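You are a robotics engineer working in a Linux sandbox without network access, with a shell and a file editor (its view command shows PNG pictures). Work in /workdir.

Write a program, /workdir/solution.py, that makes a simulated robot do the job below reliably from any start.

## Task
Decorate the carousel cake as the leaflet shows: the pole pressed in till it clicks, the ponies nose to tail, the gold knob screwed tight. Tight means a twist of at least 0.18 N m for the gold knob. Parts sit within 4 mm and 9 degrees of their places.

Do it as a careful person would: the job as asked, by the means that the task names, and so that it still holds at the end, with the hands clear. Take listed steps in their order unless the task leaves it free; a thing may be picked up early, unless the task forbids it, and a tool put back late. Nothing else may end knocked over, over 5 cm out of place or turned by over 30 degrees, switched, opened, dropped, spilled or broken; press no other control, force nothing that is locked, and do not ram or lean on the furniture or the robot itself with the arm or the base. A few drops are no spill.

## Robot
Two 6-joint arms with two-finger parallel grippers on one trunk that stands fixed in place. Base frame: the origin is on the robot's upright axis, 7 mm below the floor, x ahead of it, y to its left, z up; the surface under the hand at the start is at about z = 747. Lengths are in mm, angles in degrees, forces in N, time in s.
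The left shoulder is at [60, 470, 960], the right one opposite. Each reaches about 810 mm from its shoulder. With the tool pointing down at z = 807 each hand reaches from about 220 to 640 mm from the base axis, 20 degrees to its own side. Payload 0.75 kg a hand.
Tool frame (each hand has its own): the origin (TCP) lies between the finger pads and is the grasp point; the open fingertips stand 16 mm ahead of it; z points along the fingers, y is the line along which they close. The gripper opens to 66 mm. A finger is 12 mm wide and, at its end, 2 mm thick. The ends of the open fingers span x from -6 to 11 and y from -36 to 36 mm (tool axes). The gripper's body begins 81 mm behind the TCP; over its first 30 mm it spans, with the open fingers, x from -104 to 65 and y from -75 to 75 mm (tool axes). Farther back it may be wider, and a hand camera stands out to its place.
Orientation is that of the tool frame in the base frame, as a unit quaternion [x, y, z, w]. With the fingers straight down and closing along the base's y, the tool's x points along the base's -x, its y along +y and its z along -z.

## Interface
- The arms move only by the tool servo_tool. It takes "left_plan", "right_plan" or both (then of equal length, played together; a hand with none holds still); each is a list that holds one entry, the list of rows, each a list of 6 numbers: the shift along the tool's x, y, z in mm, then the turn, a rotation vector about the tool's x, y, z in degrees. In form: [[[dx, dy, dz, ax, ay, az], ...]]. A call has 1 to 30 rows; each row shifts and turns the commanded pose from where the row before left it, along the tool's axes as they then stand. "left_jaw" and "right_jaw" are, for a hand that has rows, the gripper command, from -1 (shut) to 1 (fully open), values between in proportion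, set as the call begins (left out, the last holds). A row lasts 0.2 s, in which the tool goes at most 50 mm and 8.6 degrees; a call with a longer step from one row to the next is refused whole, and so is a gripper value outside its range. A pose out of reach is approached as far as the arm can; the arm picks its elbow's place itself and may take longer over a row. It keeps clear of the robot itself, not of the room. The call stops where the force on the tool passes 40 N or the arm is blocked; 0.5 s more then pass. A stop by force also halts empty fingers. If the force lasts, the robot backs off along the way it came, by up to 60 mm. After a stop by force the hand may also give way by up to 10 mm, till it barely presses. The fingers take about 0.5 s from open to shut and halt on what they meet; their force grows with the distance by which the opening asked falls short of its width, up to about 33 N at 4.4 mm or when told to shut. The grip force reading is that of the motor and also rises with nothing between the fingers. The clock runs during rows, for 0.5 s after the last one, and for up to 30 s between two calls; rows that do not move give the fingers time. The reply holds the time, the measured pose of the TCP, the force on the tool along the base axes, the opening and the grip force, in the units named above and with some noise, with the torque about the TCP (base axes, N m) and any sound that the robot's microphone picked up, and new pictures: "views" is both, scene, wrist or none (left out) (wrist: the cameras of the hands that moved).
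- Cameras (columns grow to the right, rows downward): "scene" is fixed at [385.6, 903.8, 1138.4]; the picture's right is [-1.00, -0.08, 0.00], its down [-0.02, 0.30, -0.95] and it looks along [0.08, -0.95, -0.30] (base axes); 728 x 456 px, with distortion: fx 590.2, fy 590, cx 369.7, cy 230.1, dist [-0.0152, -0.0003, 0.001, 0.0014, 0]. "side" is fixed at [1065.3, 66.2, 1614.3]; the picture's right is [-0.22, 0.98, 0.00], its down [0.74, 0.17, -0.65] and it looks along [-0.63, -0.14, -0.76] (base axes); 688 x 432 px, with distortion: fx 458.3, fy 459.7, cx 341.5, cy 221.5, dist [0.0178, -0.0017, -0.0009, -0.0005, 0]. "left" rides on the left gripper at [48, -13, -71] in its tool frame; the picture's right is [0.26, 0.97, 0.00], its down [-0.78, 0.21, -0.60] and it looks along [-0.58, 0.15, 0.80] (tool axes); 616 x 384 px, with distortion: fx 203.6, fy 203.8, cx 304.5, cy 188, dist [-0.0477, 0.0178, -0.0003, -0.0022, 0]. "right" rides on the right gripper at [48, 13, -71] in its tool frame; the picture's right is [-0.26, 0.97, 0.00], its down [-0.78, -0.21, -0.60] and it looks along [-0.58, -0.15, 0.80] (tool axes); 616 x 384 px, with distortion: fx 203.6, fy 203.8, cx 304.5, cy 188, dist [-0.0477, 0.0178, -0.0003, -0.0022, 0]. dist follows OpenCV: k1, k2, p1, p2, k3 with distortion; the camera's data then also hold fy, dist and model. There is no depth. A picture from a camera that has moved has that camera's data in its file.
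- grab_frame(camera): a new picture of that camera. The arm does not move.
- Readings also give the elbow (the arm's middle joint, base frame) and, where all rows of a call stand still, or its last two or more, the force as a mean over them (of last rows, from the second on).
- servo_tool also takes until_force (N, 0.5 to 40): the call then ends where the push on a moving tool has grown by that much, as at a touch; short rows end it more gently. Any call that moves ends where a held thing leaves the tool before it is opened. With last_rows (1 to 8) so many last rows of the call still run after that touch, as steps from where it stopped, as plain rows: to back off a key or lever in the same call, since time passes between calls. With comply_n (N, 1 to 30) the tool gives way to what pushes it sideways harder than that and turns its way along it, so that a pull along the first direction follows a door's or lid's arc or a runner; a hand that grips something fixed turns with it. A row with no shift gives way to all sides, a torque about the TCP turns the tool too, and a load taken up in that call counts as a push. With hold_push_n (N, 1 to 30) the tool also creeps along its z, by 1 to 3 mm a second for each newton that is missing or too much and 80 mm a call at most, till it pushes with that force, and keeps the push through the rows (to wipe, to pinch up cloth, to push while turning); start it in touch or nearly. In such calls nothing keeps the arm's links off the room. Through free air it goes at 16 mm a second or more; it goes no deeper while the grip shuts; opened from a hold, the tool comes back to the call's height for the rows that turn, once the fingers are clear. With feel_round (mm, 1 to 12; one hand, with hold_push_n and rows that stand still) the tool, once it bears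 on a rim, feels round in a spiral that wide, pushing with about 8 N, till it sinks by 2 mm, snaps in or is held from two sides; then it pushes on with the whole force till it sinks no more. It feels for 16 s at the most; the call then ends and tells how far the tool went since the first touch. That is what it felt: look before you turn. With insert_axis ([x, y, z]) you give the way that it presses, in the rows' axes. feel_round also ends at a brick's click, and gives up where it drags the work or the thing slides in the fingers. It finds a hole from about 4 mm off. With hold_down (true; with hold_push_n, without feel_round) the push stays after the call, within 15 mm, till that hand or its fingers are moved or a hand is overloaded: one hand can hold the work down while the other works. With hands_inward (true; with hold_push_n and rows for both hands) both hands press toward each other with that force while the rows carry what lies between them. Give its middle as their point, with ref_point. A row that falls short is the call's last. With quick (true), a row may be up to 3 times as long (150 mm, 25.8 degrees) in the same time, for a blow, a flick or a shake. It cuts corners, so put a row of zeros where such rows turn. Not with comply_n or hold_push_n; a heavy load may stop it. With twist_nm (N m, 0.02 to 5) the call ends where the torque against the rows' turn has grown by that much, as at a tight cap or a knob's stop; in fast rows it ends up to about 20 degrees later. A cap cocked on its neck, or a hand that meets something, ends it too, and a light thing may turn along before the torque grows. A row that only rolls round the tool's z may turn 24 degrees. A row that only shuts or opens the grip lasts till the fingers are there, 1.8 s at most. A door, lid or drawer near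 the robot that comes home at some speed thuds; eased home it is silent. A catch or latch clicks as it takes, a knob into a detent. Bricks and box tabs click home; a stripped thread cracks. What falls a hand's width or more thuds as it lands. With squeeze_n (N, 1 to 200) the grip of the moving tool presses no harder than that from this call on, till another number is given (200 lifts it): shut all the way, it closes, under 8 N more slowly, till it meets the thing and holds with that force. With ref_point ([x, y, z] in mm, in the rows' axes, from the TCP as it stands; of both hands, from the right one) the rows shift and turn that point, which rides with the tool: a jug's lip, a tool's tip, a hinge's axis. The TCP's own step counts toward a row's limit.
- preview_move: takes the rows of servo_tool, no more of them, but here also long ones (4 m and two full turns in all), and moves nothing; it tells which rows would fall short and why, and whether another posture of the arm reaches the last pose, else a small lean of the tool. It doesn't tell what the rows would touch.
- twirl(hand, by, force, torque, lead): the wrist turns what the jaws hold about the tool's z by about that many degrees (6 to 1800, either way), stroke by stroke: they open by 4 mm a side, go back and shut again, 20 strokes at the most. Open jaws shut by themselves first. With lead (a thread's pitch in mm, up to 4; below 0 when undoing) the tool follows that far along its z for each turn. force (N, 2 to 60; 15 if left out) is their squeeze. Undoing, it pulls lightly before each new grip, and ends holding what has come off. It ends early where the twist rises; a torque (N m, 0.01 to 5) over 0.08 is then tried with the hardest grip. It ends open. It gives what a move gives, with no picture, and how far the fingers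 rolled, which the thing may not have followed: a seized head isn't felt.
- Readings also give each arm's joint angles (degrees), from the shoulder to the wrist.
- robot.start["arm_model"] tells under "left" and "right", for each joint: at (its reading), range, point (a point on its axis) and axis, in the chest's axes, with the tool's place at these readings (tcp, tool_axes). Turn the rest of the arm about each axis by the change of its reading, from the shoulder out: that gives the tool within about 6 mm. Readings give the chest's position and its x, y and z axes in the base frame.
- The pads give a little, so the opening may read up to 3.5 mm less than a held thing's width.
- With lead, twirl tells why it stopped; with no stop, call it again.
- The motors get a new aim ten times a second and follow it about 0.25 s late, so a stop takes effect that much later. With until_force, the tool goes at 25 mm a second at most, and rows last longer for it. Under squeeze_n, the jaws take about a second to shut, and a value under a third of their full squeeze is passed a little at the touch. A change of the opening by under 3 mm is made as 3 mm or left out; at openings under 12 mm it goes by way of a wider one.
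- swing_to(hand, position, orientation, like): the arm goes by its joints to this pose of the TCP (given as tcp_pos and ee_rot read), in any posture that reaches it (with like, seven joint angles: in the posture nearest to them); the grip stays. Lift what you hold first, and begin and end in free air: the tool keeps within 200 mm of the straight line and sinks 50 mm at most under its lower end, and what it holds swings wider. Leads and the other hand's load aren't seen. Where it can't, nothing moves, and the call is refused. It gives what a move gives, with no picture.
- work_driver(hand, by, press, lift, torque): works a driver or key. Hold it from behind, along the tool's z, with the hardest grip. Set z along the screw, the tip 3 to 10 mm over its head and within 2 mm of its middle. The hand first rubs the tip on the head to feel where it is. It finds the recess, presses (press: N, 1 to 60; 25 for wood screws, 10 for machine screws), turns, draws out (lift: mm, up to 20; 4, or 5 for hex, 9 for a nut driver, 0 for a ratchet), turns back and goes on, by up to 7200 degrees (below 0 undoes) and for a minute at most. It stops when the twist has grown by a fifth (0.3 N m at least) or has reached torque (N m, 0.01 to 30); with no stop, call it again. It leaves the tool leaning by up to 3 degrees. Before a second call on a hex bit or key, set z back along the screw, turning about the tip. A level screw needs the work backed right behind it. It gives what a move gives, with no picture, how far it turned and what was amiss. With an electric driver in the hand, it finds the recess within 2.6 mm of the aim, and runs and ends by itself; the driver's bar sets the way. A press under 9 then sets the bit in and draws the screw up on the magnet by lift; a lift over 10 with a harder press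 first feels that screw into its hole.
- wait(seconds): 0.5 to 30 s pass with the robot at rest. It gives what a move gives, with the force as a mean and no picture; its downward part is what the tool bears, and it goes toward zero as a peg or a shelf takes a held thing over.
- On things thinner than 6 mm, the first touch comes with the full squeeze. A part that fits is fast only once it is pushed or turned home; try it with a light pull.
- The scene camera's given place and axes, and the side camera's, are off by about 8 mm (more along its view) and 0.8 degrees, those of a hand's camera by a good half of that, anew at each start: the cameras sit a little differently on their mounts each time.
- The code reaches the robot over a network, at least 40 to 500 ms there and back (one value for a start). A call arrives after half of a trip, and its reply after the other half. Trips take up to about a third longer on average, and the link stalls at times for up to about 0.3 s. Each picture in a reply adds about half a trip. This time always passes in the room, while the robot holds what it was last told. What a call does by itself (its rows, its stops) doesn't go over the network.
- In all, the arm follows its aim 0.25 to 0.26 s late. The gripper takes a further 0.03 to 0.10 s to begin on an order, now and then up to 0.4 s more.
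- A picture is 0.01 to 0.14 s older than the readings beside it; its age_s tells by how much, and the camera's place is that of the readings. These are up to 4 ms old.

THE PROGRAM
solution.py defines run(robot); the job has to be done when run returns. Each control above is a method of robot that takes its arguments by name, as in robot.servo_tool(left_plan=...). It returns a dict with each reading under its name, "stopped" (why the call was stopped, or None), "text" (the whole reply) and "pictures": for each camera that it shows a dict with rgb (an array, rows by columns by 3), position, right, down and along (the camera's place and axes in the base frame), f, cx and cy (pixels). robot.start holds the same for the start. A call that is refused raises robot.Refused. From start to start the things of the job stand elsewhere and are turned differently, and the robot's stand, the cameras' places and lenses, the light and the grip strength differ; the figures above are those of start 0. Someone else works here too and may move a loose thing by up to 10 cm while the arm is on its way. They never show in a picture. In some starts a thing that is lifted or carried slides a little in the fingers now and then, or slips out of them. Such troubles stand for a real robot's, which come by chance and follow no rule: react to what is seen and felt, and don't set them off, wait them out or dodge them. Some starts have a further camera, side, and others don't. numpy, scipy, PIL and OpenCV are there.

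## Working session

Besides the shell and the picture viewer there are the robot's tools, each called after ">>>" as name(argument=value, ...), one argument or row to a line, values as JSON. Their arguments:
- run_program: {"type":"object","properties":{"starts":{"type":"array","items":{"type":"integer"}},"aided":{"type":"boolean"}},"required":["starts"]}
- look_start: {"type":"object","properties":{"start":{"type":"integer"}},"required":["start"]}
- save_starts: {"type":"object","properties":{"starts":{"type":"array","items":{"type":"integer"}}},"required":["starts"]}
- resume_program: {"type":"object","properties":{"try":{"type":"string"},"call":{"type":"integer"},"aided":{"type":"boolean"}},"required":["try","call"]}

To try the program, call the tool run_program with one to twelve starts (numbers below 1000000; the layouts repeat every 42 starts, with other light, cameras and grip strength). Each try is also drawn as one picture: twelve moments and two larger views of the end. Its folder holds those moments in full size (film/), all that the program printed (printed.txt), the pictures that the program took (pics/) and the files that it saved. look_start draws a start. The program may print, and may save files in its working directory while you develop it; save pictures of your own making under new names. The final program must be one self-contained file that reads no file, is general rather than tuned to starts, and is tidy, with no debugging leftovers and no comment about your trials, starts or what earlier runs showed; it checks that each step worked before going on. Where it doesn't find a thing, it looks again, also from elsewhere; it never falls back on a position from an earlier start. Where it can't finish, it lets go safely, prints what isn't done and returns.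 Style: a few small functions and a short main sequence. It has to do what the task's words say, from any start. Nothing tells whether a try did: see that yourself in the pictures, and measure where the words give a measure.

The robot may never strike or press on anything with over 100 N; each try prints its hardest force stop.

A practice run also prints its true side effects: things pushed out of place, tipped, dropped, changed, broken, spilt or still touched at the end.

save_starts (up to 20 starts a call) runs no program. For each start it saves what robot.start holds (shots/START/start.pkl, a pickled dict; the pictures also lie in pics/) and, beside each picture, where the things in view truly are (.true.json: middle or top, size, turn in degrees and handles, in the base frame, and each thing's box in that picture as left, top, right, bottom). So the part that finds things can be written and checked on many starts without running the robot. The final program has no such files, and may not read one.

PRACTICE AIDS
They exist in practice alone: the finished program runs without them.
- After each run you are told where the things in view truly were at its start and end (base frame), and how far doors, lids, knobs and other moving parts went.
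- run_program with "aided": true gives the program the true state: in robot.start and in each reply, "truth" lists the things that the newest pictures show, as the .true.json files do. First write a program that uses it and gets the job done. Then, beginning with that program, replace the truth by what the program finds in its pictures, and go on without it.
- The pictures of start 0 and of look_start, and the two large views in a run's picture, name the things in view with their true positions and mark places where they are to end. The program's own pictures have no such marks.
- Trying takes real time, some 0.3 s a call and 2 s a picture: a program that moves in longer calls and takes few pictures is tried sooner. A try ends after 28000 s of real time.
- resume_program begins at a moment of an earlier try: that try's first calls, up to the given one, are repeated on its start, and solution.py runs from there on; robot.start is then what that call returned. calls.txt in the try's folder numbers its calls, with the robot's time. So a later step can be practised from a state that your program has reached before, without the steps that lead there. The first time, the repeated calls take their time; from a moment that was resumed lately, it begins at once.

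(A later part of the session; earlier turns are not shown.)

```bash
cd /workdir && cat src/j_job.py
```

```text
# ---------------------------------------------------------------- the job

PITCH, TIGHT, SHORT_STROKE = 1.5, 0.22, 24


def spans(scene, points):
    """The level distances of the points from the two shoulders."""
    return np.array([norm((points - arm.stand[:3, 3])[..., :2], axis=-1) for arm in scene.arms])


def best_way(scene, cost):
    """The way from the cake to the free place where the cost is least."""
    cake = scene[CAKE]
    ways = np.mgrid[-170:171:5, -80:81:5, 0:1].reshape(3, -1).T
    others = KDTree(scene.cloud(cake, *scene.on(cake))[:, :2])
    room = np.min([others.query((cake.place + share * ways)[:, :2])[0] for share in (0.25, 0.5, 0.75, 1)], axis=0) - 142
    efforts = norm(ways * [0.1, 0.3, 0], axis=1)
    return ways[np.argmin(cost(cake.place + ways) + 20 * np.maximum(14 - room, 0) + efforts)]


def socket_grip(scene, way):
    """The arm and the grip to slide the cake that way: one finger before its socket and one behind."""
    cake = scene[CAKE]
    start = upright(cake.place, atan2(way[1], way[0]))
    costs = np.array([own_costs(CAKE, arm) + place_costs(scene, arm, cake, start, 25)
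                      + place_costs(scene, arm, cake, shift(*way) @ start, 25) for arm in scene.arms])
    costs[..., AZIMUTHS % 180 != 90] = np.inf
    if costs.min() > HOPELESS:
        raise Trouble("no hand can slide the cake")
    number, *index = np.unravel_index(costs.argmin(), costs.shape)
    return scene.arms[number], inv(cake.pose) @ start @ grips_on(CAKE)[tuple(index)] @ shift(z=11)


def slide_cake(scene, way):
    """Slide the cake, its socket caged loosely between the fingers, which keep clear of the sponge."""
    cake, ahead = scene[CAKE], unit(way)
    arm, grip = socket_grip(scene, way)
    try:
        reach_for(scene, arm, cake, grip)
        arm.send([STILL], **arm.jaw(CAKE.width + 6))
        for length, push in ((3, 2), (norm(way) + 3, 5)):
            arm.glide(shift(*length * ahead) @ cake.pose @ grip, 4, push=push, toward=ahead)
        arm.glide(shift(*-3 * ahead) @ arm.tool, push=0.1)
        scene.move(cake, shift(*(arm.tool - cake.pose @ grip)[:2, 3]) @ cake.pose)
    finally:
        release(arm, cake)
    arm.glide(shift(z=100) @ arm.tool)
    if not scene.locate(cake, [scene.look(arm)], [4, 4, 0.5, 0, 0, 3]):
        raise Trouble("the cake did not slide")


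def place_cake(scene, cost):
    """Slide the cake to where the cost is least: in short legs, since the socket creeps along the fingers."""
    look_round(scene)
    for _ in range(6):
        way = best_way(scene, cost)
        if norm(way) > 15:
            with looking_again(scene):
                slide_cake(scene, way / np.ceil(norm(way) / 60))


def empty_rings(scene, rings=range(8)):
    cake = scene[CAKE]
    return [ring for ring in rings if not any(thing.done and norm(thing.place - apply(cake.pose, RINGS[ring])) < 20
                                              for thing in scene.on(cake))]


def fill_rings(scene, rings=range(8), relays=()):
    """Fill those of the rings that are empty. Meringues may change hands in the relay rings."""
    cake, relays = scene[CAKE], [shift(*RINGS[ring]) for ring in empty_rings(scene, relays)]
    for ring in empty_rings(scene, rings):
        loose = [thing for thing in scene.things if thing.kind is MERINGUES[ring % 2] and not thing.done]
        meringue = min(loose, key=lambda thing: norm(thing.place - cake.place + [200, 0, 0]))
        bring(scene, meringue, cake, shift(*RINGS[ring]), relays)


def set_meringues(scene):
    """Fill the rings. For the far ones the cake is drawn nearer, and then pushed back."""
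    home = scene[CAKE].place
    leeway = np.clip(spans(scene, home).max() - 750, 34, 41)

    def out_of_reach(places):
        return sum(np.maximum(spans(scene, places + RINGS[ring]).min(0), 570) for ring in (0, 7))

    def out_of_place(places):
        return spans(scene, places).max(0) + 100 * np.maximum(norm(places - home, axis=1) - leeway, 0)

    for _ in range(3):
        fill_rings(scene, (4, 5))
        place_cake(scene, out_of_reach)
        fill_rings(scene, (0, 7, 1, 6), relays=(2, 3))
        place_cake(scene, out_of_place)
        fill_rings(scene, (2, 3))
        look_round(scene)
        if not empty_rings(scene) and norm(scene[CAKE].place - home) < 47:
            return
    raise Trouble("a meringue or the cake is out of its place")


def press_home(arm):
    """Press the held pole down, harder and harder, till it clicks."""
    start = arm.tool
    for push in range(6, 40, 4):
        if "snap" not in arm.heard:
            arm.glide(shift(z=(arm.tool - start)[2, 3]) @ start, push=push)
    arm.follow([arm.joints], push=0.1)


def set_pole(scene):
    for _ in range(3):
        bring(scene, scene[POLE], scene[CAKE], shift(z=68), fasten=press_home)
        if any("snap" in arm.heard for arm in scene.arms):
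            scene[POLE].pose = scene[CAKE].pose @ shift(z=68)
            return
    raise Trouble("the pole did not click")


def set_deck(scene):
    bring(scene, scene[DECK], scene[POLE], shift(z=34))
    scene[DECK].pose = scene[DECK].pose_like(scene[POLE].pose)


def set_barrel(scene):
    bring(scene, scene[BARREL], scene[POLE], shift(z=50))


def set_ponies(scene):
    """Fill the sockets, the farthest from the rack first, so that ponies can change hands in the nearer ones."""
    deck = scene[DECK]
    order = list(np.argsort(-norm(apply(deck.pose, SOCKETS) - scene[RACK].place + [200, 0, 0], axis=1)))
    while order:
        socket = order.pop(0)
        loose = [thing for thing in scene.things if thing.kind is PONIES[socket % 2] and not thing.done]
        pony = min(loose, key=lambda thing: spans(scene, thing.place).min())
        bring(scene, pony, deck, PONY_SEATS[socket], [PONY_SEATS[relay] for relay in order[-3:]])


def line_up_ponies(scene):
    """See the ponies from all round, and straighten those that have turned in their sockets."""
    deck = scene[DECK]
    look_round(scene)
    for pony in scene.on(deck):
        seat = PONY_SEATS[norm(apply(deck.pose, SOCKETS) - pony.place, axis=1).argmin()]
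        if abs(pony.turn_to(deck.pose @ seat)) > 3.5:
            bring(scene, pony, deck, seat)


def set_canopy(scene):
    bring(scene, scene[CANOPY], scene[POLE], upright(122 * UP, 7.5))


def longest_stroke(scene, knob):
    """The arm, the grip and the angle of the longest clockwise turn that a hand can give the knob.

    Its elbow and its wrist stay well bent all the way.
    """
    costs = np.array([own_costs(KNOB, arm) + place_costs(scene, arm, knob, knob.pose, 10) for arm in scene.arms])
    bent = np.array([arm.solve(knob.pose @ grips_on(KNOB))[..., [2, 4]].min(-1) > 31 for arm in scene.arms])
    steps = np.cumprod([np.roll(bent & (costs < 3.5), step, -1) for step in range(len(AZIMUTHS))], axis=0).sum(0)
    if steps.max() < 2:
        raise Trouble("no hand can turn the knob")
    number, *index = np.unravel_index(steps.argmax(), steps.shape)
    return scene.arms[number], grips_on(KNOB)[tuple(index)], (steps.max() - 1) * TURN_STEP


def canopy_turn(scene, arm):
    """How far the canopy has turned clockwise since it was last seen."""
    canopy, before = scene[CANOPY], scene[CANOPY].pose
    scene.locate(canopy, [scene.look(arm)], [1.5, 1.5, 0.5, 0.3, 0.3, 5])
    return (canopy.turn_to(before) + 10) % CANOPY.period - 10


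def wind(scene, arm, grip, angle):
    """Wind the knob down by up to that angle. True once it is seated and drags the carousel along."""
    knob, seated = scene[KNOB], scene[CANOPY].height + 35.2
    reach_for(scene, arm, knob, grip)
    pose = knob.pose = upright(knob.place)
    grasp(arm, knob)
    dragged = canopy_turn(scene, arm)
    while angle > 5:
        part = min(angle, np.clip((knob.height - seated) / PITCH * 360, SHORT_STROKE, 55))
        swivel(arm, pose, -part, 2 if part <= SHORT_STROKE else 4, push=1.5, twist_nm=TIGHT)
        pose, angle = pose @ turn("z", -part), angle - part
        knob.height = max(knob.height - PITCH * part / 360, seated)
        dragged += canopy_turn(scene, arm)
        if arm.reply["stopped"] or dragged > 2:
            return norm(knob.place - scene[CANOPY].place) < 38
    return False


def grasp_flats(arm, knob, grip):
    """Grip the knob where the fingers shut farthest: on two of its twelve flats, round which they cannot slip."""
    pose, angles = knob.pose, np.array([0, -10, -20])

    def width_at(angle):
        arm.follow([arm.joints] * 2, **arm.jaw(KNOB.width + SPARE))
        arm.glide(pose @ turn("z", angle) @ grip)
        arm.settle(pose @ turn("z", angle) @ grip, 1, PAD)
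        grasp(arm, knob)
        return arm.opening

    widths = np.array([width_at(angle) for angle in angles])
    width_at(atan2(-widths @ sin(12 * angles), -widths @ cos(12 * angles)) / 12 % -30)


def twist(scene, arm, grip, angle):
    """Give the seated knob a brisk turn. True if it is tight: it stops the hand, or the pole slips round with it."""
    knob, grip = scene[KNOB], turn("z", (75 - angle) / 2) @ grip
    reach_for(scene, arm, knob, grip)
    pose = knob.pose = upright(knob.place)
    grasp_flats(arm, knob, grip)
    canopy_turn(scene, arm)
    swivel(arm, pose, -45, 5, push=1.5, twist_nm=2 * TIGHT)
    return 17 < canopy_turn(scene, arm) % CANOPY.period < 43 or bool(arm.reply["stopped"])


def turn_knob(scene, stroke):
    """Give the knob one such stroke and let go. True if the stroke reached its aim."""
    knob = scene[KNOB]
    knob.pose = upright(knob.place)
    arm, grip, angle = longest_stroke(scene, knob)
    with looking_again(scene):
        try:
            return stroke(scene, arm, grip, angle)
        finally:
            release(arm, knob)
    return False


def screw_knob(scene):
    bring(scene, scene[KNOB], scene[CANOPY], shift(z=41))
    if not any(turn_knob(scene, wind) for _ in range(30)):
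        raise Trouble("the knob does not go down")


def tighten_knob(scene):
    if not any(turn_knob(scene, twist) for _ in range(4)):
        print("The knob may not be tight.")


def set_flag(scene):
    """Set the flag, and turn it till a look from all round shows it pointing as in the leaflet."""
    knob, flag, seat = scene[KNOB], scene[FLAG], upright(13.5 * UP, -90)
    for slack in (4, 5, 6, 8):
        knob.pose = upright(knob.place, yaw_of(scene[CAKE].pose))
        bring(scene, flag, knob, seat)
        look_round(scene)
        if abs(flag.turn_to(scene[CAKE].pose @ seat)) < slack:
            return
    raise Trouble("the flag points the wrong way")


def find_parts(scene):
    if search(scene, survey(scene.arms)):
        look_round(scene)


def run(robot):
    scene = Scene([Arm(robot, "left", 1), Arm(robot, "right", -1)])
    steps = [find_parts, set_meringues, set_pole, set_deck, set_barrel, set_ponies, line_up_ponies, set_canopy,
             screw_knob, tighten_knob, set_flag, fill_rings]
    try:
        while steps:
            steps[0](scene)
            steps.pop(0)
        print("The cake is decorated.")
    except (Trouble, robot.Refused) as trouble:
        print(f"Stopped: {trouble}. Not done:", ", ".join(step.__name__.replace("_", " ") for step in steps))
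    for arm in scene.arms:
        with suppress(Trouble, robot.Refused):
            park(scene, arm)
```

>>> run_program(
  starts=[30,31,32,33,34,35],
  aided=false,
)

```text
start 30: the program ran to its end; ended at 2019 s after 1097 calls; force stops 0; side effects: none; picture: runs/074_start30/film.png
truly, at the start (base frame, mm): carousel ring cake middle [528.0, -97.0, 777.0], turned -89.0 degrees; carousel deck middle [605.0, 194.0, 741.0], turned -88.0 degrees; carousel barrel middle [747.0, -425.0, 768.0], turned -106.0 degrees; white sugar pony middle [618.0, -310.0, 777.0], turned -88.0 degrees; pink sugar pony middle [564.0, -390.0, 777.0], turned -88.0 degrees; white sugar pony middle [622.0, -466.0, 777.0], turned -88.0 degrees; pink sugar pony middle [620.0, -388.0, 777.0], turned -88.0 degrees; white sugar pony middle [566.0, -468.0, 777.0], turned -88.0 degrees; pink sugar pony middle [562.0, -312.0, 777.0], turned -88.0 degrees; striped canopy middle [381.0, 173.0, 750.0], turned -84.0 degrees; blue flag middle [548.0, 331.0, 764.0], turned -87.0 degrees; pink meringue middle [428.0, -553.0, 747.0], turned -74.0 degrees; yellow meringue middle [343.0, -269.0, 747.0], turned -78.0 degrees; pink meringue middle [629.0, -574.0, 747.0], turned -54.0 degrees; yellow meringue middle [491.0, -314.0, 747.0], turned 52.0 degrees; pink meringue middle [411.0, -340.0, 747.0], turned -120.0 degrees
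truly, at the end (base frame, mm): carousel ring cake middle [495.0, -80.0, 777.0], turned -93.0 degrees; carousel deck middle [495.0, -81.0, 843.0], turned -151.0 degrees; carousel barrel middle [495.0, -80.0, 886.0], turned -63.0 degrees; white sugar pony middle [499.0, -132.0, 878.0], turned 0.0 degrees; pink sugar pony middle [495.0, -31.0, 878.0], turned -178.0 degrees; white sugar pony middle [452.0, -56.0, 878.0], turned -117.0 degrees; pink sugar pony middle [448.0, -112.0, 878.0], turned -59.0 degrees; white sugar pony middle [541.0, -49.0, 878.0], turned 118.0 degrees; pink sugar pony middle [541.0, -103.0, 878.0], turned 58.0 degrees; striped canopy middle [495.0, -80.0, 940.0], turned 134.0 degrees; blue flag middle [493.0, -95.0, 997.0], turned -92.0 degrees; pink meringue middle [611.0, -39.0, 759.0], turned -25.0 degrees; yellow meringue middle [441.0, -190.0, 759.0], turned -158.0 degrees; pink meringue middle [453.0, 35.0, 759.0], turned -92.0 degrees; yellow meringue middle [605.0, -134.0, 759.0], turned 124.0 degrees; pink meringue middle [379.0, -121.0, 759.0], turned 9.0 degrees
The cake is decorated.

start 31: the program ran to its end; ended at 3120 s after 1571 calls; force stops 4, the hardest at 40 N; side effects: fair barrel on the floor; picture: runs/074_start31/film.png
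truly, at the start (base frame, mm): carousel ring cake middle [494.0, 7.0, 791.0], turned -88.0 degrees; carousel deck middle [525.0, 271.0, 754.0], turned -77.0 degrees; carousel barrel middle [626.0, -433.0, 782.0], turned 123.0 degrees; white sugar pony middle [660.0, -202.0, 791.0], turned -89.0 degrees; pink sugar pony middle [605.0, -280.0, 791.0], turned -89.0 degrees; white sugar pony middle [662.0, -358.0, 791.0], turned -89.0 degrees; pink sugar pony middle [661.0, -280.0, 791.0], turned -89.0 degrees; white sugar pony middle [606.0, -358.0, 791.0], turned -89.0 degrees; pink sugar pony middle [604.0, -202.0, 791.0], turned -89.0 degrees; striped canopy middle [333.0, 248.0, 764.0], turned -90.0 degrees; blue flag middle [520.0, 411.0, 777.0], turned -117.0 degrees; pink meringue middle [320.0, -138.0, 760.0], turned -20.0 degrees; yellow meringue middle [515.0, -211.0, 760.0], turned 44.0 degrees; pink meringue middle [393.0, -216.0, 760.0], turned -139.0 degrees; yellow meringue middle [399.0, -333.0, 760.0], turned -145.0 degrees; pink meringue middle [467.0, -224.0, 760.0], turned -142.0 degrees
truly, at the end (base frame, mm): carousel ring cake middle [459.0, -5.0, 791.0], turned -129.0 degrees; carousel deck middle [459.0, -5.0, 856.0], turned 141.0 degrees; carousel barrel middle [613.0, 330.0, 20.0], turned 115.0 degrees; white sugar pony middle [455.0, -61.0, 892.0], turned -7.0 degrees; pink sugar pony middle [463.0, 51.0, 892.0], turned 171.0 degrees; white sugar pony middle [413.0, 32.0, 892.0], turned -130.0 degrees; pink sugar pony middle [409.0, -25.0, 892.0], turned -68.0 degrees; white sugar pony middle [506.0, 19.0, 892.0], turned 114.0 degrees; pink sugar pony middle [506.0, -36.0, 892.0], turned 51.0 degrees; striped canopy middle [459.0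, -4.0, 950.0], turned -53.0 degrees; blue flag middle [520.0, 411.0, 777.0], turned -117.0 degrees; pink meringue middle [343.0, 28.0, 772.0], turned 170.0 degrees; yellow meringue middle [352.0, -65.0, 772.0], turned 17.0 degrees; pink meringue middle [577.0, -40.0, 772.0], turned 43.0 degrees; yellow meringue middle [518.0, -113.0, 772.0], turned -18.0 degrees; pink meringue middle [426.0, -122.0, 772.0], turned 147.0 degrees
Looking again: the knob does not go into its place.
Looking again: the knob does not go into its place.
Looking again: the left arm stopped in row 6 (left hand): the force on the tool passed its limit at 40 N (the readings are from after the stop); the commanded pose is now the measured one.
Looking again: the knob does not go into its place.
Looking again: the right arm stopped in row 7 (right hand): the force on the tool passed its limit at 40 N (the readings are from after the stop); the commanded pose is now the measured one.
Looking again: the knob is not where it should be.
Stopped: the yellow meringue is nowhere to be seen. Not done: screw knob, tighten knob, set flag, fill rings

start 32: the program ran to its end; ended at 2482 s after 1234 calls; force stops 0; side effects: none; picture: runs/074_start32/film.png
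truly, at the start (base frame, mm): carousel ring cake middle [475.0, -29.0, 780.0], turned -89.0 degrees; carousel deck middle [541.0, 222.0, 744.0], turned -77.0 degrees; carousel barrel middle [705.0, -357.0, 771.0], turned 160.0 degrees; white sugar pony middle [571.0, -243.0, 780.0], turned -89.0 degrees; pink sugar pony middle [516.0, -322.0, 780.0], turned -89.0 degrees; white sugar pony middle [573.0, -399.0, 780.0], turned -89.0 degrees; pink sugar pony middle [572.0, -321.0, 780.0], turned -89.0 degrees; white sugar pony middle [517.0, -400.0, 780.0], turned -89.0 degrees; pink sugar pony middle [515.0, -244.0, 780.0], turned -89.0 degrees; striped canopy middle [351.0, 215.0, 753.0], turned -87.0 degrees; blue flag middle [562.0, 341.0, 767.0], turned -94.0 degrees; pink meringue middle [424.0, -451.0, 750.0], turned -29.0 degrees; yellow meringue middle [444.0, -361.0, 750.0], turned 118.0 degrees; pink meringue middle [293.0, -373.0, 750.0], turned -113.0 degrees; yellow meringue middle [376.0, -325.0, 750.0], turned 79.0 degrees; pink meringue middle [435.0, -238.0, 750.0], turned -145.0 degrees
truly, at the end (base frame, mm): carousel ring cake middle [448.0, -6.0, 780.0], turned -89.0 degrees; carousel deck middle [448.0, -6.0, 846.0], turned -33.0 degrees; carousel barrel middle [448.0, -6.0, 889.0], turned 179.0 degrees; white sugar pony middle [450.0, -62.0, 881.0], turned -1.0 degrees; pink sugar pony middle [454.0, 45.0, 881.0], turned -179.0 degrees; white sugar pony middle [406.0, 20.0, 881.0], turned -123.0 degrees; pink sugar pony middle [404.0, -34.0, 881.0], turned -60.0 degrees; white sugar pony middle [500.0, 21.0, 881.0], turned 111.0 degrees; pink sugar pony middle [498.0, -33.0, 881.0], turned 56.0 degrees; striped canopy middle [447.0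, -6.0, 943.0], turned 133.0 degrees; blue flag middle [448.0, -21.0, 1001.0], turned -90.0 degrees; pink meringue middle [398.0, 106.0, 762.0], turned -132.0 degrees; yellow meringue middle [562.0, -52.0, 762.0], turned -171.0 degrees; pink meringue middle [560.0, 43.0, 762.0], turned -127.0 degrees; yellow meringue middle [402.0, -120.0, 762.0], turned 2.0 degrees; pink meringue middle [335.0, -56.0, 762.0], turned 141.0 degrees
The cake is decorated.

start 33: the program ran to its end; ended at 2193 s after 1240 calls; force stops 0; side effects: none; picture: runs/074_start33/film.png
truly, at the start (base frame, mm): carousel ring cake middle [466.0, -47.0, 789.0], turned -94.0 degrees; carousel deck middle [554.0, 211.0, 753.0], turned -89.0 degrees; carousel barrel middle [408.0, -303.0, 780.0], turned 69.0 degrees; white sugar pony middle [560.0, -269.0, 789.0], turned -93.0 degrees; pink sugar pony middle [500.0, -344.0, 789.0], turned -93.0 degrees; white sugar pony middle [552.0, -425.0, 789.0], turned -93.0 degrees; pink sugar pony middle [556.0, -347.0, 789.0], turned -93.0 degrees; white sugar pony middle [496.0, -422.0, 789.0], turned -93.0 degrees; pink sugar pony middle [504.0, -266.0, 789.0], turned -93.0 degrees; striped canopy middle [380.0, 261.0, 762.0], turned -93.0 degrees; blue flag middle [623.0, 337.0, 776.0], turned -79.0 degrees; pink meringue middle [422.0, -489.0, 759.0], turned -37.0 degrees; yellow meringue middle [288.0, -417.0, 759.0], turned 109.0 degrees; pink meringue middle [299.0, -300.0, 759.0], turned 78.0 degrees; yellow meringue middle [267.0, -466.0, 759.0], turned -150.0 degrees; pink meringue middle [499.0, -506.0, 759.0], turned -5.0 degrees
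truly, at the end (base frame, mm): carousel ring cake middle [429.0, -27.0, 789.0], turned -95.0 degrees; carousel deck middle [430.0, -27.0, 855.0], turned -158.0 degrees; carousel barrel middle [429.0, -27.0, 898.0], turned 170.0 degrees; white sugar pony middle [426.0, -84.0, 890.0], turned -10.0 degrees; pink sugar pony middle [437.0, 31.0, 890.0], turned 171.0 degrees; white sugar pony middle [390.0, 2.0, 890.0], turned -126.0 degrees; pink sugar pony middle [384.0, -51.0, 890.0], turned -68.0 degrees; white sugar pony middle [480.0, -2.0, 890.0], turned 109.0 degrees; pink sugar pony middle [473.0, -55.0, 890.0], turned 50.0 degrees; striped canopy middle [430.0, -27.0, 952.0], turned -56.0 degrees; blue flag middle [429.0, -42.0, 1010.0], turned -94.0 degrees; pink meringue middle [547.0, 10.0, 771.0], turned 20.0 degrees; yellow meringue middle [538.0, -84.0, 771.0], turned 2.0 degrees; pink meringue middle [313.0, -65.0, 771.0], turned -49.0 degrees; yellow meringue middle [320.0, 28.0, 771.0], turned 101.0 degrees; pink meringue middle [466.0, -144.0, 771.0], turned 41.0 degrees
The cake is decorated.

start 34: the program ran to its end; ended at 2501 s after 1390 calls; force stops 0; side effects: none; picture: runs/074_start34/film.png
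truly, at the start (base frame, mm): carousel ring cake middle [489.0, 34.0, 777.0], turned -84.0 degrees; carousel deck middle [572.0, 303.0, 741.0], turned -72.0 degrees; carousel barrel middle [370.0, -479.0, 768.0], turned -124.0 degrees; white sugar pony middle [631.0, -151.0, 777.0], turned -84.0 degrees; pink sugar pony middle [584.0, -235.0, 777.0], turned -84.0 degrees; white sugar pony middle [648.0, -306.0, 777.0], turned -84.0 degrees; pink sugar pony middle [639.0, -229.0, 777.0], turned -84.0 degrees; white sugar pony middle [592.0, -312.0, 777.0], turned -84.0 degrees; pink sugar pony middle [575.0, -157.0, 777.0], turned -84.0 degrees; striped canopy middle [381.0, 281.0, 750.0], turned -86.0 degrees; blue flag middle [495.0, 432.0, 764.0], turned -113.0 degrees; pink meringue middle [495.0, -153.0, 747.0], turned -102.0 degrees; yellow meringue middle [440.0, -423.0, 747.0], turned -90.0 degrees; pink meringue middle [521.0, -316.0, 747.0], turned 155.0 degrees; yellow meringue middle [416.0, -289.0, 747.0], turned -25.0 degrees; pink meringue middle [459.0, -361.0, 747.0], turned 40.0 degrees
truly, at the end (base frame, mm): carousel ring cake middle [464.0, 12.0, 777.0], turned -84.0 degrees; carousel deck middle [464.0, 12.0, 843.0], turned -141.0 degrees; carousel barrel middle [464.0, 12.0, 886.0], turned 151.0 degrees; white sugar pony middle [478.0, -43.0, 878.0], turned 6.0 degrees; pink sugar pony middle [451.0, 67.0, 878.0], turned -175.0 degrees; white sugar pony middle [418.0, 30.0, 878.0], turned -106.0 degrees; pink sugar pony middle [427.0, -24.0, 878.0], turned -53.0 degrees; white sugar pony middle [505.0, 51.0, 878.0], turned 128.0 degrees; pink sugar pony middle [519.0, -4.0, 878.0], turned 70.0 degrees; striped canopy middle [464.0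, 12.0, 940.0], turned 133.0 degrees; blue flag middle [466.0, -3.0, 997.0], turned -82.0 degrees; pink meringue middle [356.0, -47.0, 759.0], turned 147.0 degrees; yellow meringue middle [346.0, 45.0, 759.0], turned 164.0 degrees; pink meringue middle [405.0, 118.0, 759.0], turned -129.0 degrees; yellow meringue middle [582.0, -22.0, 759.0], turned 148.0 degrees; pink meringue middle [523.0, -96.0, 759.0], turned -97.0 degrees
Looking again: the pink meringue is not where it should be.
Looking again: the barrel does not go into its place.
The cake is decorated.

start 35: the program ran to its end; ended at 2106 s after 1155 calls; force stops 0; side effects: none; picture: runs/074_start35/film.png
truly, at the start (base frame, mm): carousel ring cake middle [519.0, -57.0, 778.0], turned -87.0 degrees; carousel deck middle [597.0, 216.0, 742.0], turned 91.0 degrees; carousel barrel middle [693.0, -301.0, 769.0], turned 173.0 degrees; white sugar pony middle [599.0, -255.0, 778.0], turned -87.0 degrees; pink sugar pony middle [547.0, -335.0, 778.0], turned -87.0 degrees; white sugar pony middle [606.0, -410.0, 778.0], turned -87.0 degrees; pink sugar pony middle [602.0, -333.0, 778.0], turned -87.0 degrees; white sugar pony middle [550.0, -413.0, 778.0], turned -87.0 degrees; pink sugar pony middle [543.0, -257.0, 778.0], turned -87.0 degrees; striped canopy middle [411.0, 228.0, 751.0], turned -88.0 degrees; blue flag middle [606.0, 327.0, 765.0], turned -91.0 degrees; pink meringue middle [380.0, -377.0, 748.0], turned -3.0 degrees; yellow meringue middle [327.0, -141.0, 748.0], turned -52.0 degrees; pink meringue middle [460.0, -248.0, 748.0], turned -108.0 degrees; yellow meringue middle [317.0, -269.0, 748.0], turned 127.0 degrees; pink meringue middle [441.0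, -504.0, 748.0], turned 44.0 degrees
truly, at the end (base frame, mm): carousel ring cake middle [485.0, -45.0, 778.0], turned -90.0 degrees; carousel deck middle [485.0, -46.0, 844.0], turned 22.0 degrees; carousel barrel middle [485.0, -46.0, 887.0], turned 178.0 degrees; white sugar pony middle [483.0, -97.0, 879.0], turned -5.0 degrees; pink sugar pony middle [486.0, 6.0, 879.0], turned 173.0 degrees; white sugar pony middle [440.0, -18.0, 879.0], turned -127.0 degrees; pink sugar pony middle [434.0, -72.0, 879.0], turned -68.0 degrees; white sugar pony middle [530.0, -21.0, 879.0], turned 111.0 degrees; pink sugar pony middle [532.0, -76.0, 879.0], turned 52.0 degrees; striped canopy middle [485.0, -45.0, 941.0], turned -56.0 degrees; blue flag middle [484.0, -60.0, 998.0], turned -91.0 degrees; pink meringue middle [599.0, 1.0, 760.0], turned -120.0 degrees; yellow meringue middle [437.0, -158.0, 760.0], turned -149.0 degrees; pink meringue middle [371.0, -92.0, 760.0], turned 23.0 degrees; yellow meringue middle [598.0, -94.0, 760.0], turned 130.0 degrees; pink meringue middle [439.0, 67.0, 760.0], turned -77.0 degrees
Looking again: the yellow meringue is not where it should be.
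The cake is decorated.
```

View /workdir/runs/074_start31/film.png

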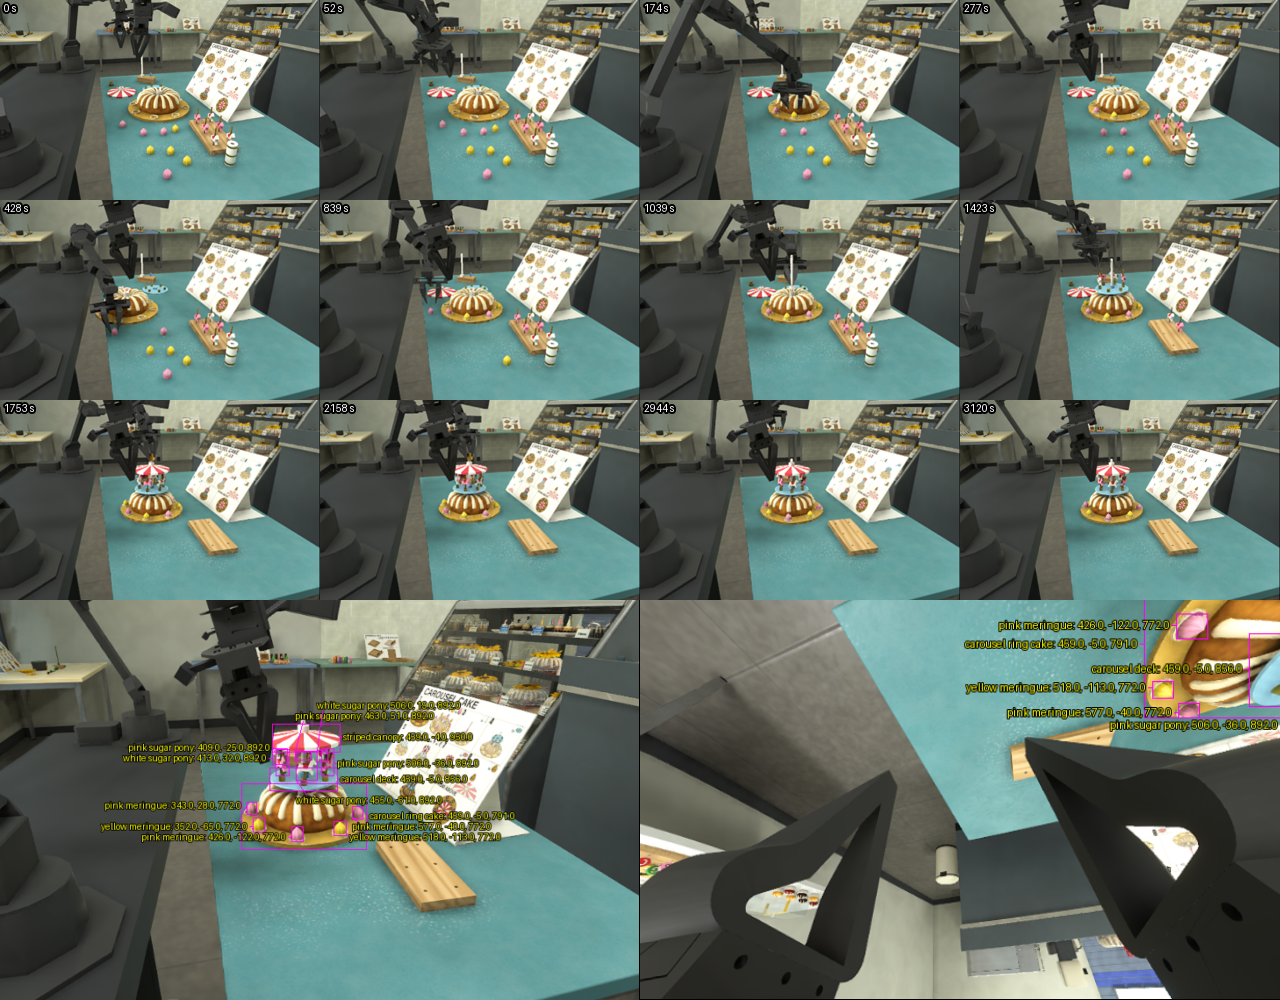

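```bash
cd /workdir && cat src/i_handle.py; ls runs/074_start31 | head; grep -n -i -E "thud|sound|heard|left the|slip" runs/074_start31/calls.txt | head -20
```

```text
# ---------------------------------------------------------------- handling

STILL = np.zeros(6)


def park(scene, arm):
    if abs(arm.joints - HOME).max() > 5:
        travel(scene, arm, HOME)


def check(scene, thing, views, stray=1.5):
    """See a thing, and correct its pose."""
    lies = tilt_of(thing.pose) > 20
    level = thing.base is scene.ground and not lies
    scene.move(thing, shift(z=thing.height - thing.place[2]) @ thing.pose)
    if level:
        scene.move(thing, upright(thing.place, yaw_of(thing.pose)))
    lean, spin = 1.2 * (not level), atan2(2 * stray, max(thing.kind.shape.size[:2])) * bool(thing.kind.period or lies)
    if not scene.locate(thing, views, [stray, stray, 0.7, lean, lean, max(spin, 4 * bool(thing.kind.spins))]):
        raise Trouble(f"the {thing.kind.name} is not where it should be")


def reach_for(scene, arm, thing, grip):
    """Bring the open fingers round a thing, looking at it on the way."""
    park(scene, scene.other(arm))
    travel(scene, arm, arm.solve_nearest(thing.pose @ grip @ BACKED_OFF), thing.kind.width + SPARE + 2)
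    check(scene, thing, [scene.look(arm)], 2)
    arm.settle(arm.tool_at(arm.solve_nearest(thing.pose @ grip @ shift(z=-20))), 2.5, PAD)
    arm.settle(thing.pose @ grip, 1, PAD)


def gripped(arm, thing):
    return -4 < arm.opening - thing.kind.width < 2


def grasp(arm, thing):
    arm.send([STILL], squeeze_n=thing.kind.squeeze, **arm.jaw(0))
    if not gripped(arm, thing):
        raise Trouble(f"the fingers missed the {thing.kind.name}")
    arm.held, arm.grip = thing, inv(arm.tool) @ thing.pose


def release(arm, thing):
    """Open the fingers and draw them back from the thing."""
    arm.held = None
    arm.follow([arm.joints] * 2, **arm.jaw(max(arm.opening, thing.kind.width + SPARE)))
    arm.glide(arm.tool @ BACKED_OFF, 8)


def swivel(arm, pose, angle, step=4, **options):
    """Turn the held thing from a pose about its own axis."""
    angles = np.linspace(0, angle, int(abs(angle) / step) + 2)[1:]
    arm.follow([arm.solve_nearest(tool) for tool in pose @ turn("z", angles) @ inv(arm.grip)], **options)


def look_ahead(scene, arm, base, mouth, grip):
    """See from two sides where the base is, before a wide thing in the hand hides it."""
    views = []
    for angle in (-40 * arm.side, 0):
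        travel(scene, arm, arm.solve_nearest(mouth @ upright(20 * UP, angle) @ grip, 595), 66)
        views.append(scene.look(arm))
    check(scene, base, views)


def aim(scene, arm, base):
    """See where the base is, and how the held thing lies in the fingers. False if that does not show."""
    thing, views = arm.held, [scene.look(arm)]
    if not gripped(arm, thing):
        raise Trouble(f"the {thing.kind.name} has left the fingers")
    pads = upright(apply(arm.tool, PAD), yaw_of(arm.tool @ turn("z", 90)))
    seen = scene.locate(thing, views, [1.5, 1, 0.7, 1.5, 1.5, 3 * bool(thing.kind.period)], pads)
    arm.grip = inv(arm.tool) @ thing.pose
    if base is not scene.ground and not thing.kind.wide:
        check(scene, base, views)
    return seen


def lower(arm, goal, pushes):
    """Lower the held thing to a pose, pushing a little harder at each try. Gives how far it stays above."""
    for push in pushes:
        arm.glide(goal @ inv(arm.grip), 3, push=push)
        gap = (inv(goal) @ arm.tool @ arm.grip)[2, 3]
        if gap < 1:
            break
    return gap


def set_down(scene, arm, base, seat, back=False):
    """Carry the held thing over its seat on the base and lower it there. Back where it stood it may go unseen."""
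    thing = arm.held
    depth = 0 if base is scene.ground else thing.kind.depth
    pushes, nearer = (0.5, 1.5, 2.5) + (4, 5.5) * (depth > 5), 0

    def above(height):
        pose = shift(*nearer * unit(arm.tool[:2, 0])) @ base.pose @ seat   # one camera judges distance poorly
        return shift(z=height) @ pose if base is scene.ground else pose @ shift(z=height)

    def hover(height, tolerance):
        goal = above(depth + height) @ inv(arm.grip)
        if norm((goal - arm.tool)[:2, 3]) > 30:
            raise Trouble(f"the place for the {thing.kind.name} has moved")
        arm.settle(goal, tolerance, arm.grip[:3, 3])

    lift, thing.base = 35 + thing.kind.depth * (thing.base is scene[POLE]), None
    arm.glide(shift(z=lift) @ arm.tool, 8)
    travel(scene, arm, arm.solve_nearest(above(depth + 20) @ inv(arm.grip)))
    for nearer in [0] if base.kind is DECK and not back else [0, 0, 2, -2]:   # a miss may set the deck spinning
        hover(12, 3)
        with suppress(*[Trouble] * back):
            aim(scene, arm, base)
        hover(4, 0.9)
        if lower(arm, above(max(depth - 9, 0)), pushes) < 2.5:
            break
        arm.glide(shift(z=15) @ arm.tool, 1.5)
    else:
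        raise Trouble(f"the {thing.kind.name} does not go into its place")
    scene.put(thing, base, seat)
    for height in np.arange(0, depth - 9, 20)[::-1]:
        lower(arm, above(height), pushes)


def straighten(scene, arm, base, seat):
    """Turn the held thing, which should stand at its seat on the base, till it faces as the seat does."""
    thing = arm.held
    for _ in range(3):
        seen = aim(scene, arm, base)
        if thing.kind in PONIES and not (seen and thing.is_at(base.pose @ seat)):
            thing.base = None
            raise Trouble(f"the {thing.kind.name} stands beside its place")
        angle = yaw_of(inv(thing.pose) @ base.pose @ seat)
        if abs(angle) > 1:
            swivel(arm, arm.tool @ arm.grip, angle)
        if abs(angle) < 10:
            break
    scene.put(thing, base, seat)


def is_missing(scene, thing, views):
    """Correct a thing's pose from views from high up. True if it is loose and no longer there."""
    if thing.kind in MERINGUES and thing.done:
        return not thing.base.lost and presence(scene, thing, thing.place[None], views)[0] < 0.35
    try:
        check(scene, thing, views)
    except Trouble:
        return thing.base is scene.ground or not scene.on(thing) and not thing.done
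    if thing.kind is DECK and scene.on(thing):
        follow_deck(scene, views)
    return False


def look_round(scene):
    """Look over the table till everything that is not built in is seen again, where it was or elsewhere."""
    for aside in (0, 50, -50):
        views = []
        for arm in scene.arms:
            park(scene, scene.other(arm))
            for joints in lookouts(arm, aside, 70 * (scene[POLE].base is scene[CAKE])):
                travel(scene, arm, joints, 66)
                views.append(scene.look(arm))
        for thing in scene.things[1:]:
            if not thing.lost and is_missing(scene, thing, views):
                thing.lost, thing.done = True, False
        lost = search(scene, views)
        if not lost:
            return
    raise Trouble(f"the {lost[0].kind.name} is nowhere to be seen")


@contextmanager
def looking_again(scene):
    """After any trouble within, say what it was and look over the table."""
    try:
        yield
    except Trouble as trouble:
        print(f"Looking again: {trouble}.")
        look_round(scene)


def move(scene, arm, thing, grip, base, pose, fasten):
    """Take a thing and set it at a pose on the base. If that fails, put it back and draw the hand clear."""
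    origin, seat = (thing.base, inv(thing.base.pose) @ thing.pose), inv(base.pose) @ pose
    stays = thing.is_at(pose)
    park(scene, scene.other(arm))
    if thing.kind.wide and base is not scene.ground and not stays:
        look_ahead(scene, arm, base, pose @ shift(z=thing.kind.depth), grip)
    try:
        reach_for(scene, arm, thing, grip)
        grasp(arm, thing)
        if not stays:
            set_down(scene, arm, base, seat)
        if stays or thing.kind.period == 360:
            straighten(scene, arm, base, seat)
        if fasten:
            fasten(arm)
    except Trouble:
        if thing.base is None and gripped(arm, thing):
            set_down(scene, arm, *origin, back=True)
        raise
    finally:
        if thing.base is None:
            scene.put(thing, base, seat)
            thing.lost = True   # it has dropped, perhaps into its place
        release(arm, thing)
    views = [scene.look(arm)]
    if base.kind in (CAKE, DECK):
        with suppress(Trouble):
            check(scene, base, views)
    check(scene, thing, views)


def bring(scene, thing, base, seat, relays=(), fasten=None):
    """Move a thing, in as many moves as it takes, till it is seen at its seat on the base."""
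    for attempt in range(10):
        arm, grip, holder, pose = next_move(scene, thing, base, base.pose @ seat, relays)
        with looking_again(scene):
            move(scene, arm, thing, grip, holder, pose, holder is base and fasten)
        slack = 2.5 + attempt if thing.kind in PONIES else 5 + attempt
        thing.done = thing.is_at(base.pose @ seat) and abs(thing.turn_to(base.pose @ seat)) < slack
        if thing.done:
            return
        if len(arm.snags) > 3:
            break
    raise Trouble(f"the {thing.kind.name} is not in its place")
calls.txt
film
film.png
pics
printed.txt
solution.py
```

```bash
cd /workdir && head -5 runs/074_start31/calls.txt | cut -c1-300; awk '{print}' runs/074_start31/calls.txt | grep -n -E "squeeze" | cut -c1-220 | head -40; ls runs/074_start31/pics | wc -l; ls runs/074_start31/pics | head -20
```

```text
1 2.1 s servo_tool
2 5.8 s servo_tool
3 10.2 s servo_tool
4 10.8 s grab_frame
5 13.4 s servo_tool
784
000_left.json
000_left.png
000_right.json
000_right.png
000_scene.json
000_scene.png
000_side.json
000_side.png
005_left.json
005_left.png
008_left.json
008_left.png
010_left.json
010_left.png
013_left.json
013_left.png
015_left.json
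015_left.png
018_left.json
018_left.png
```

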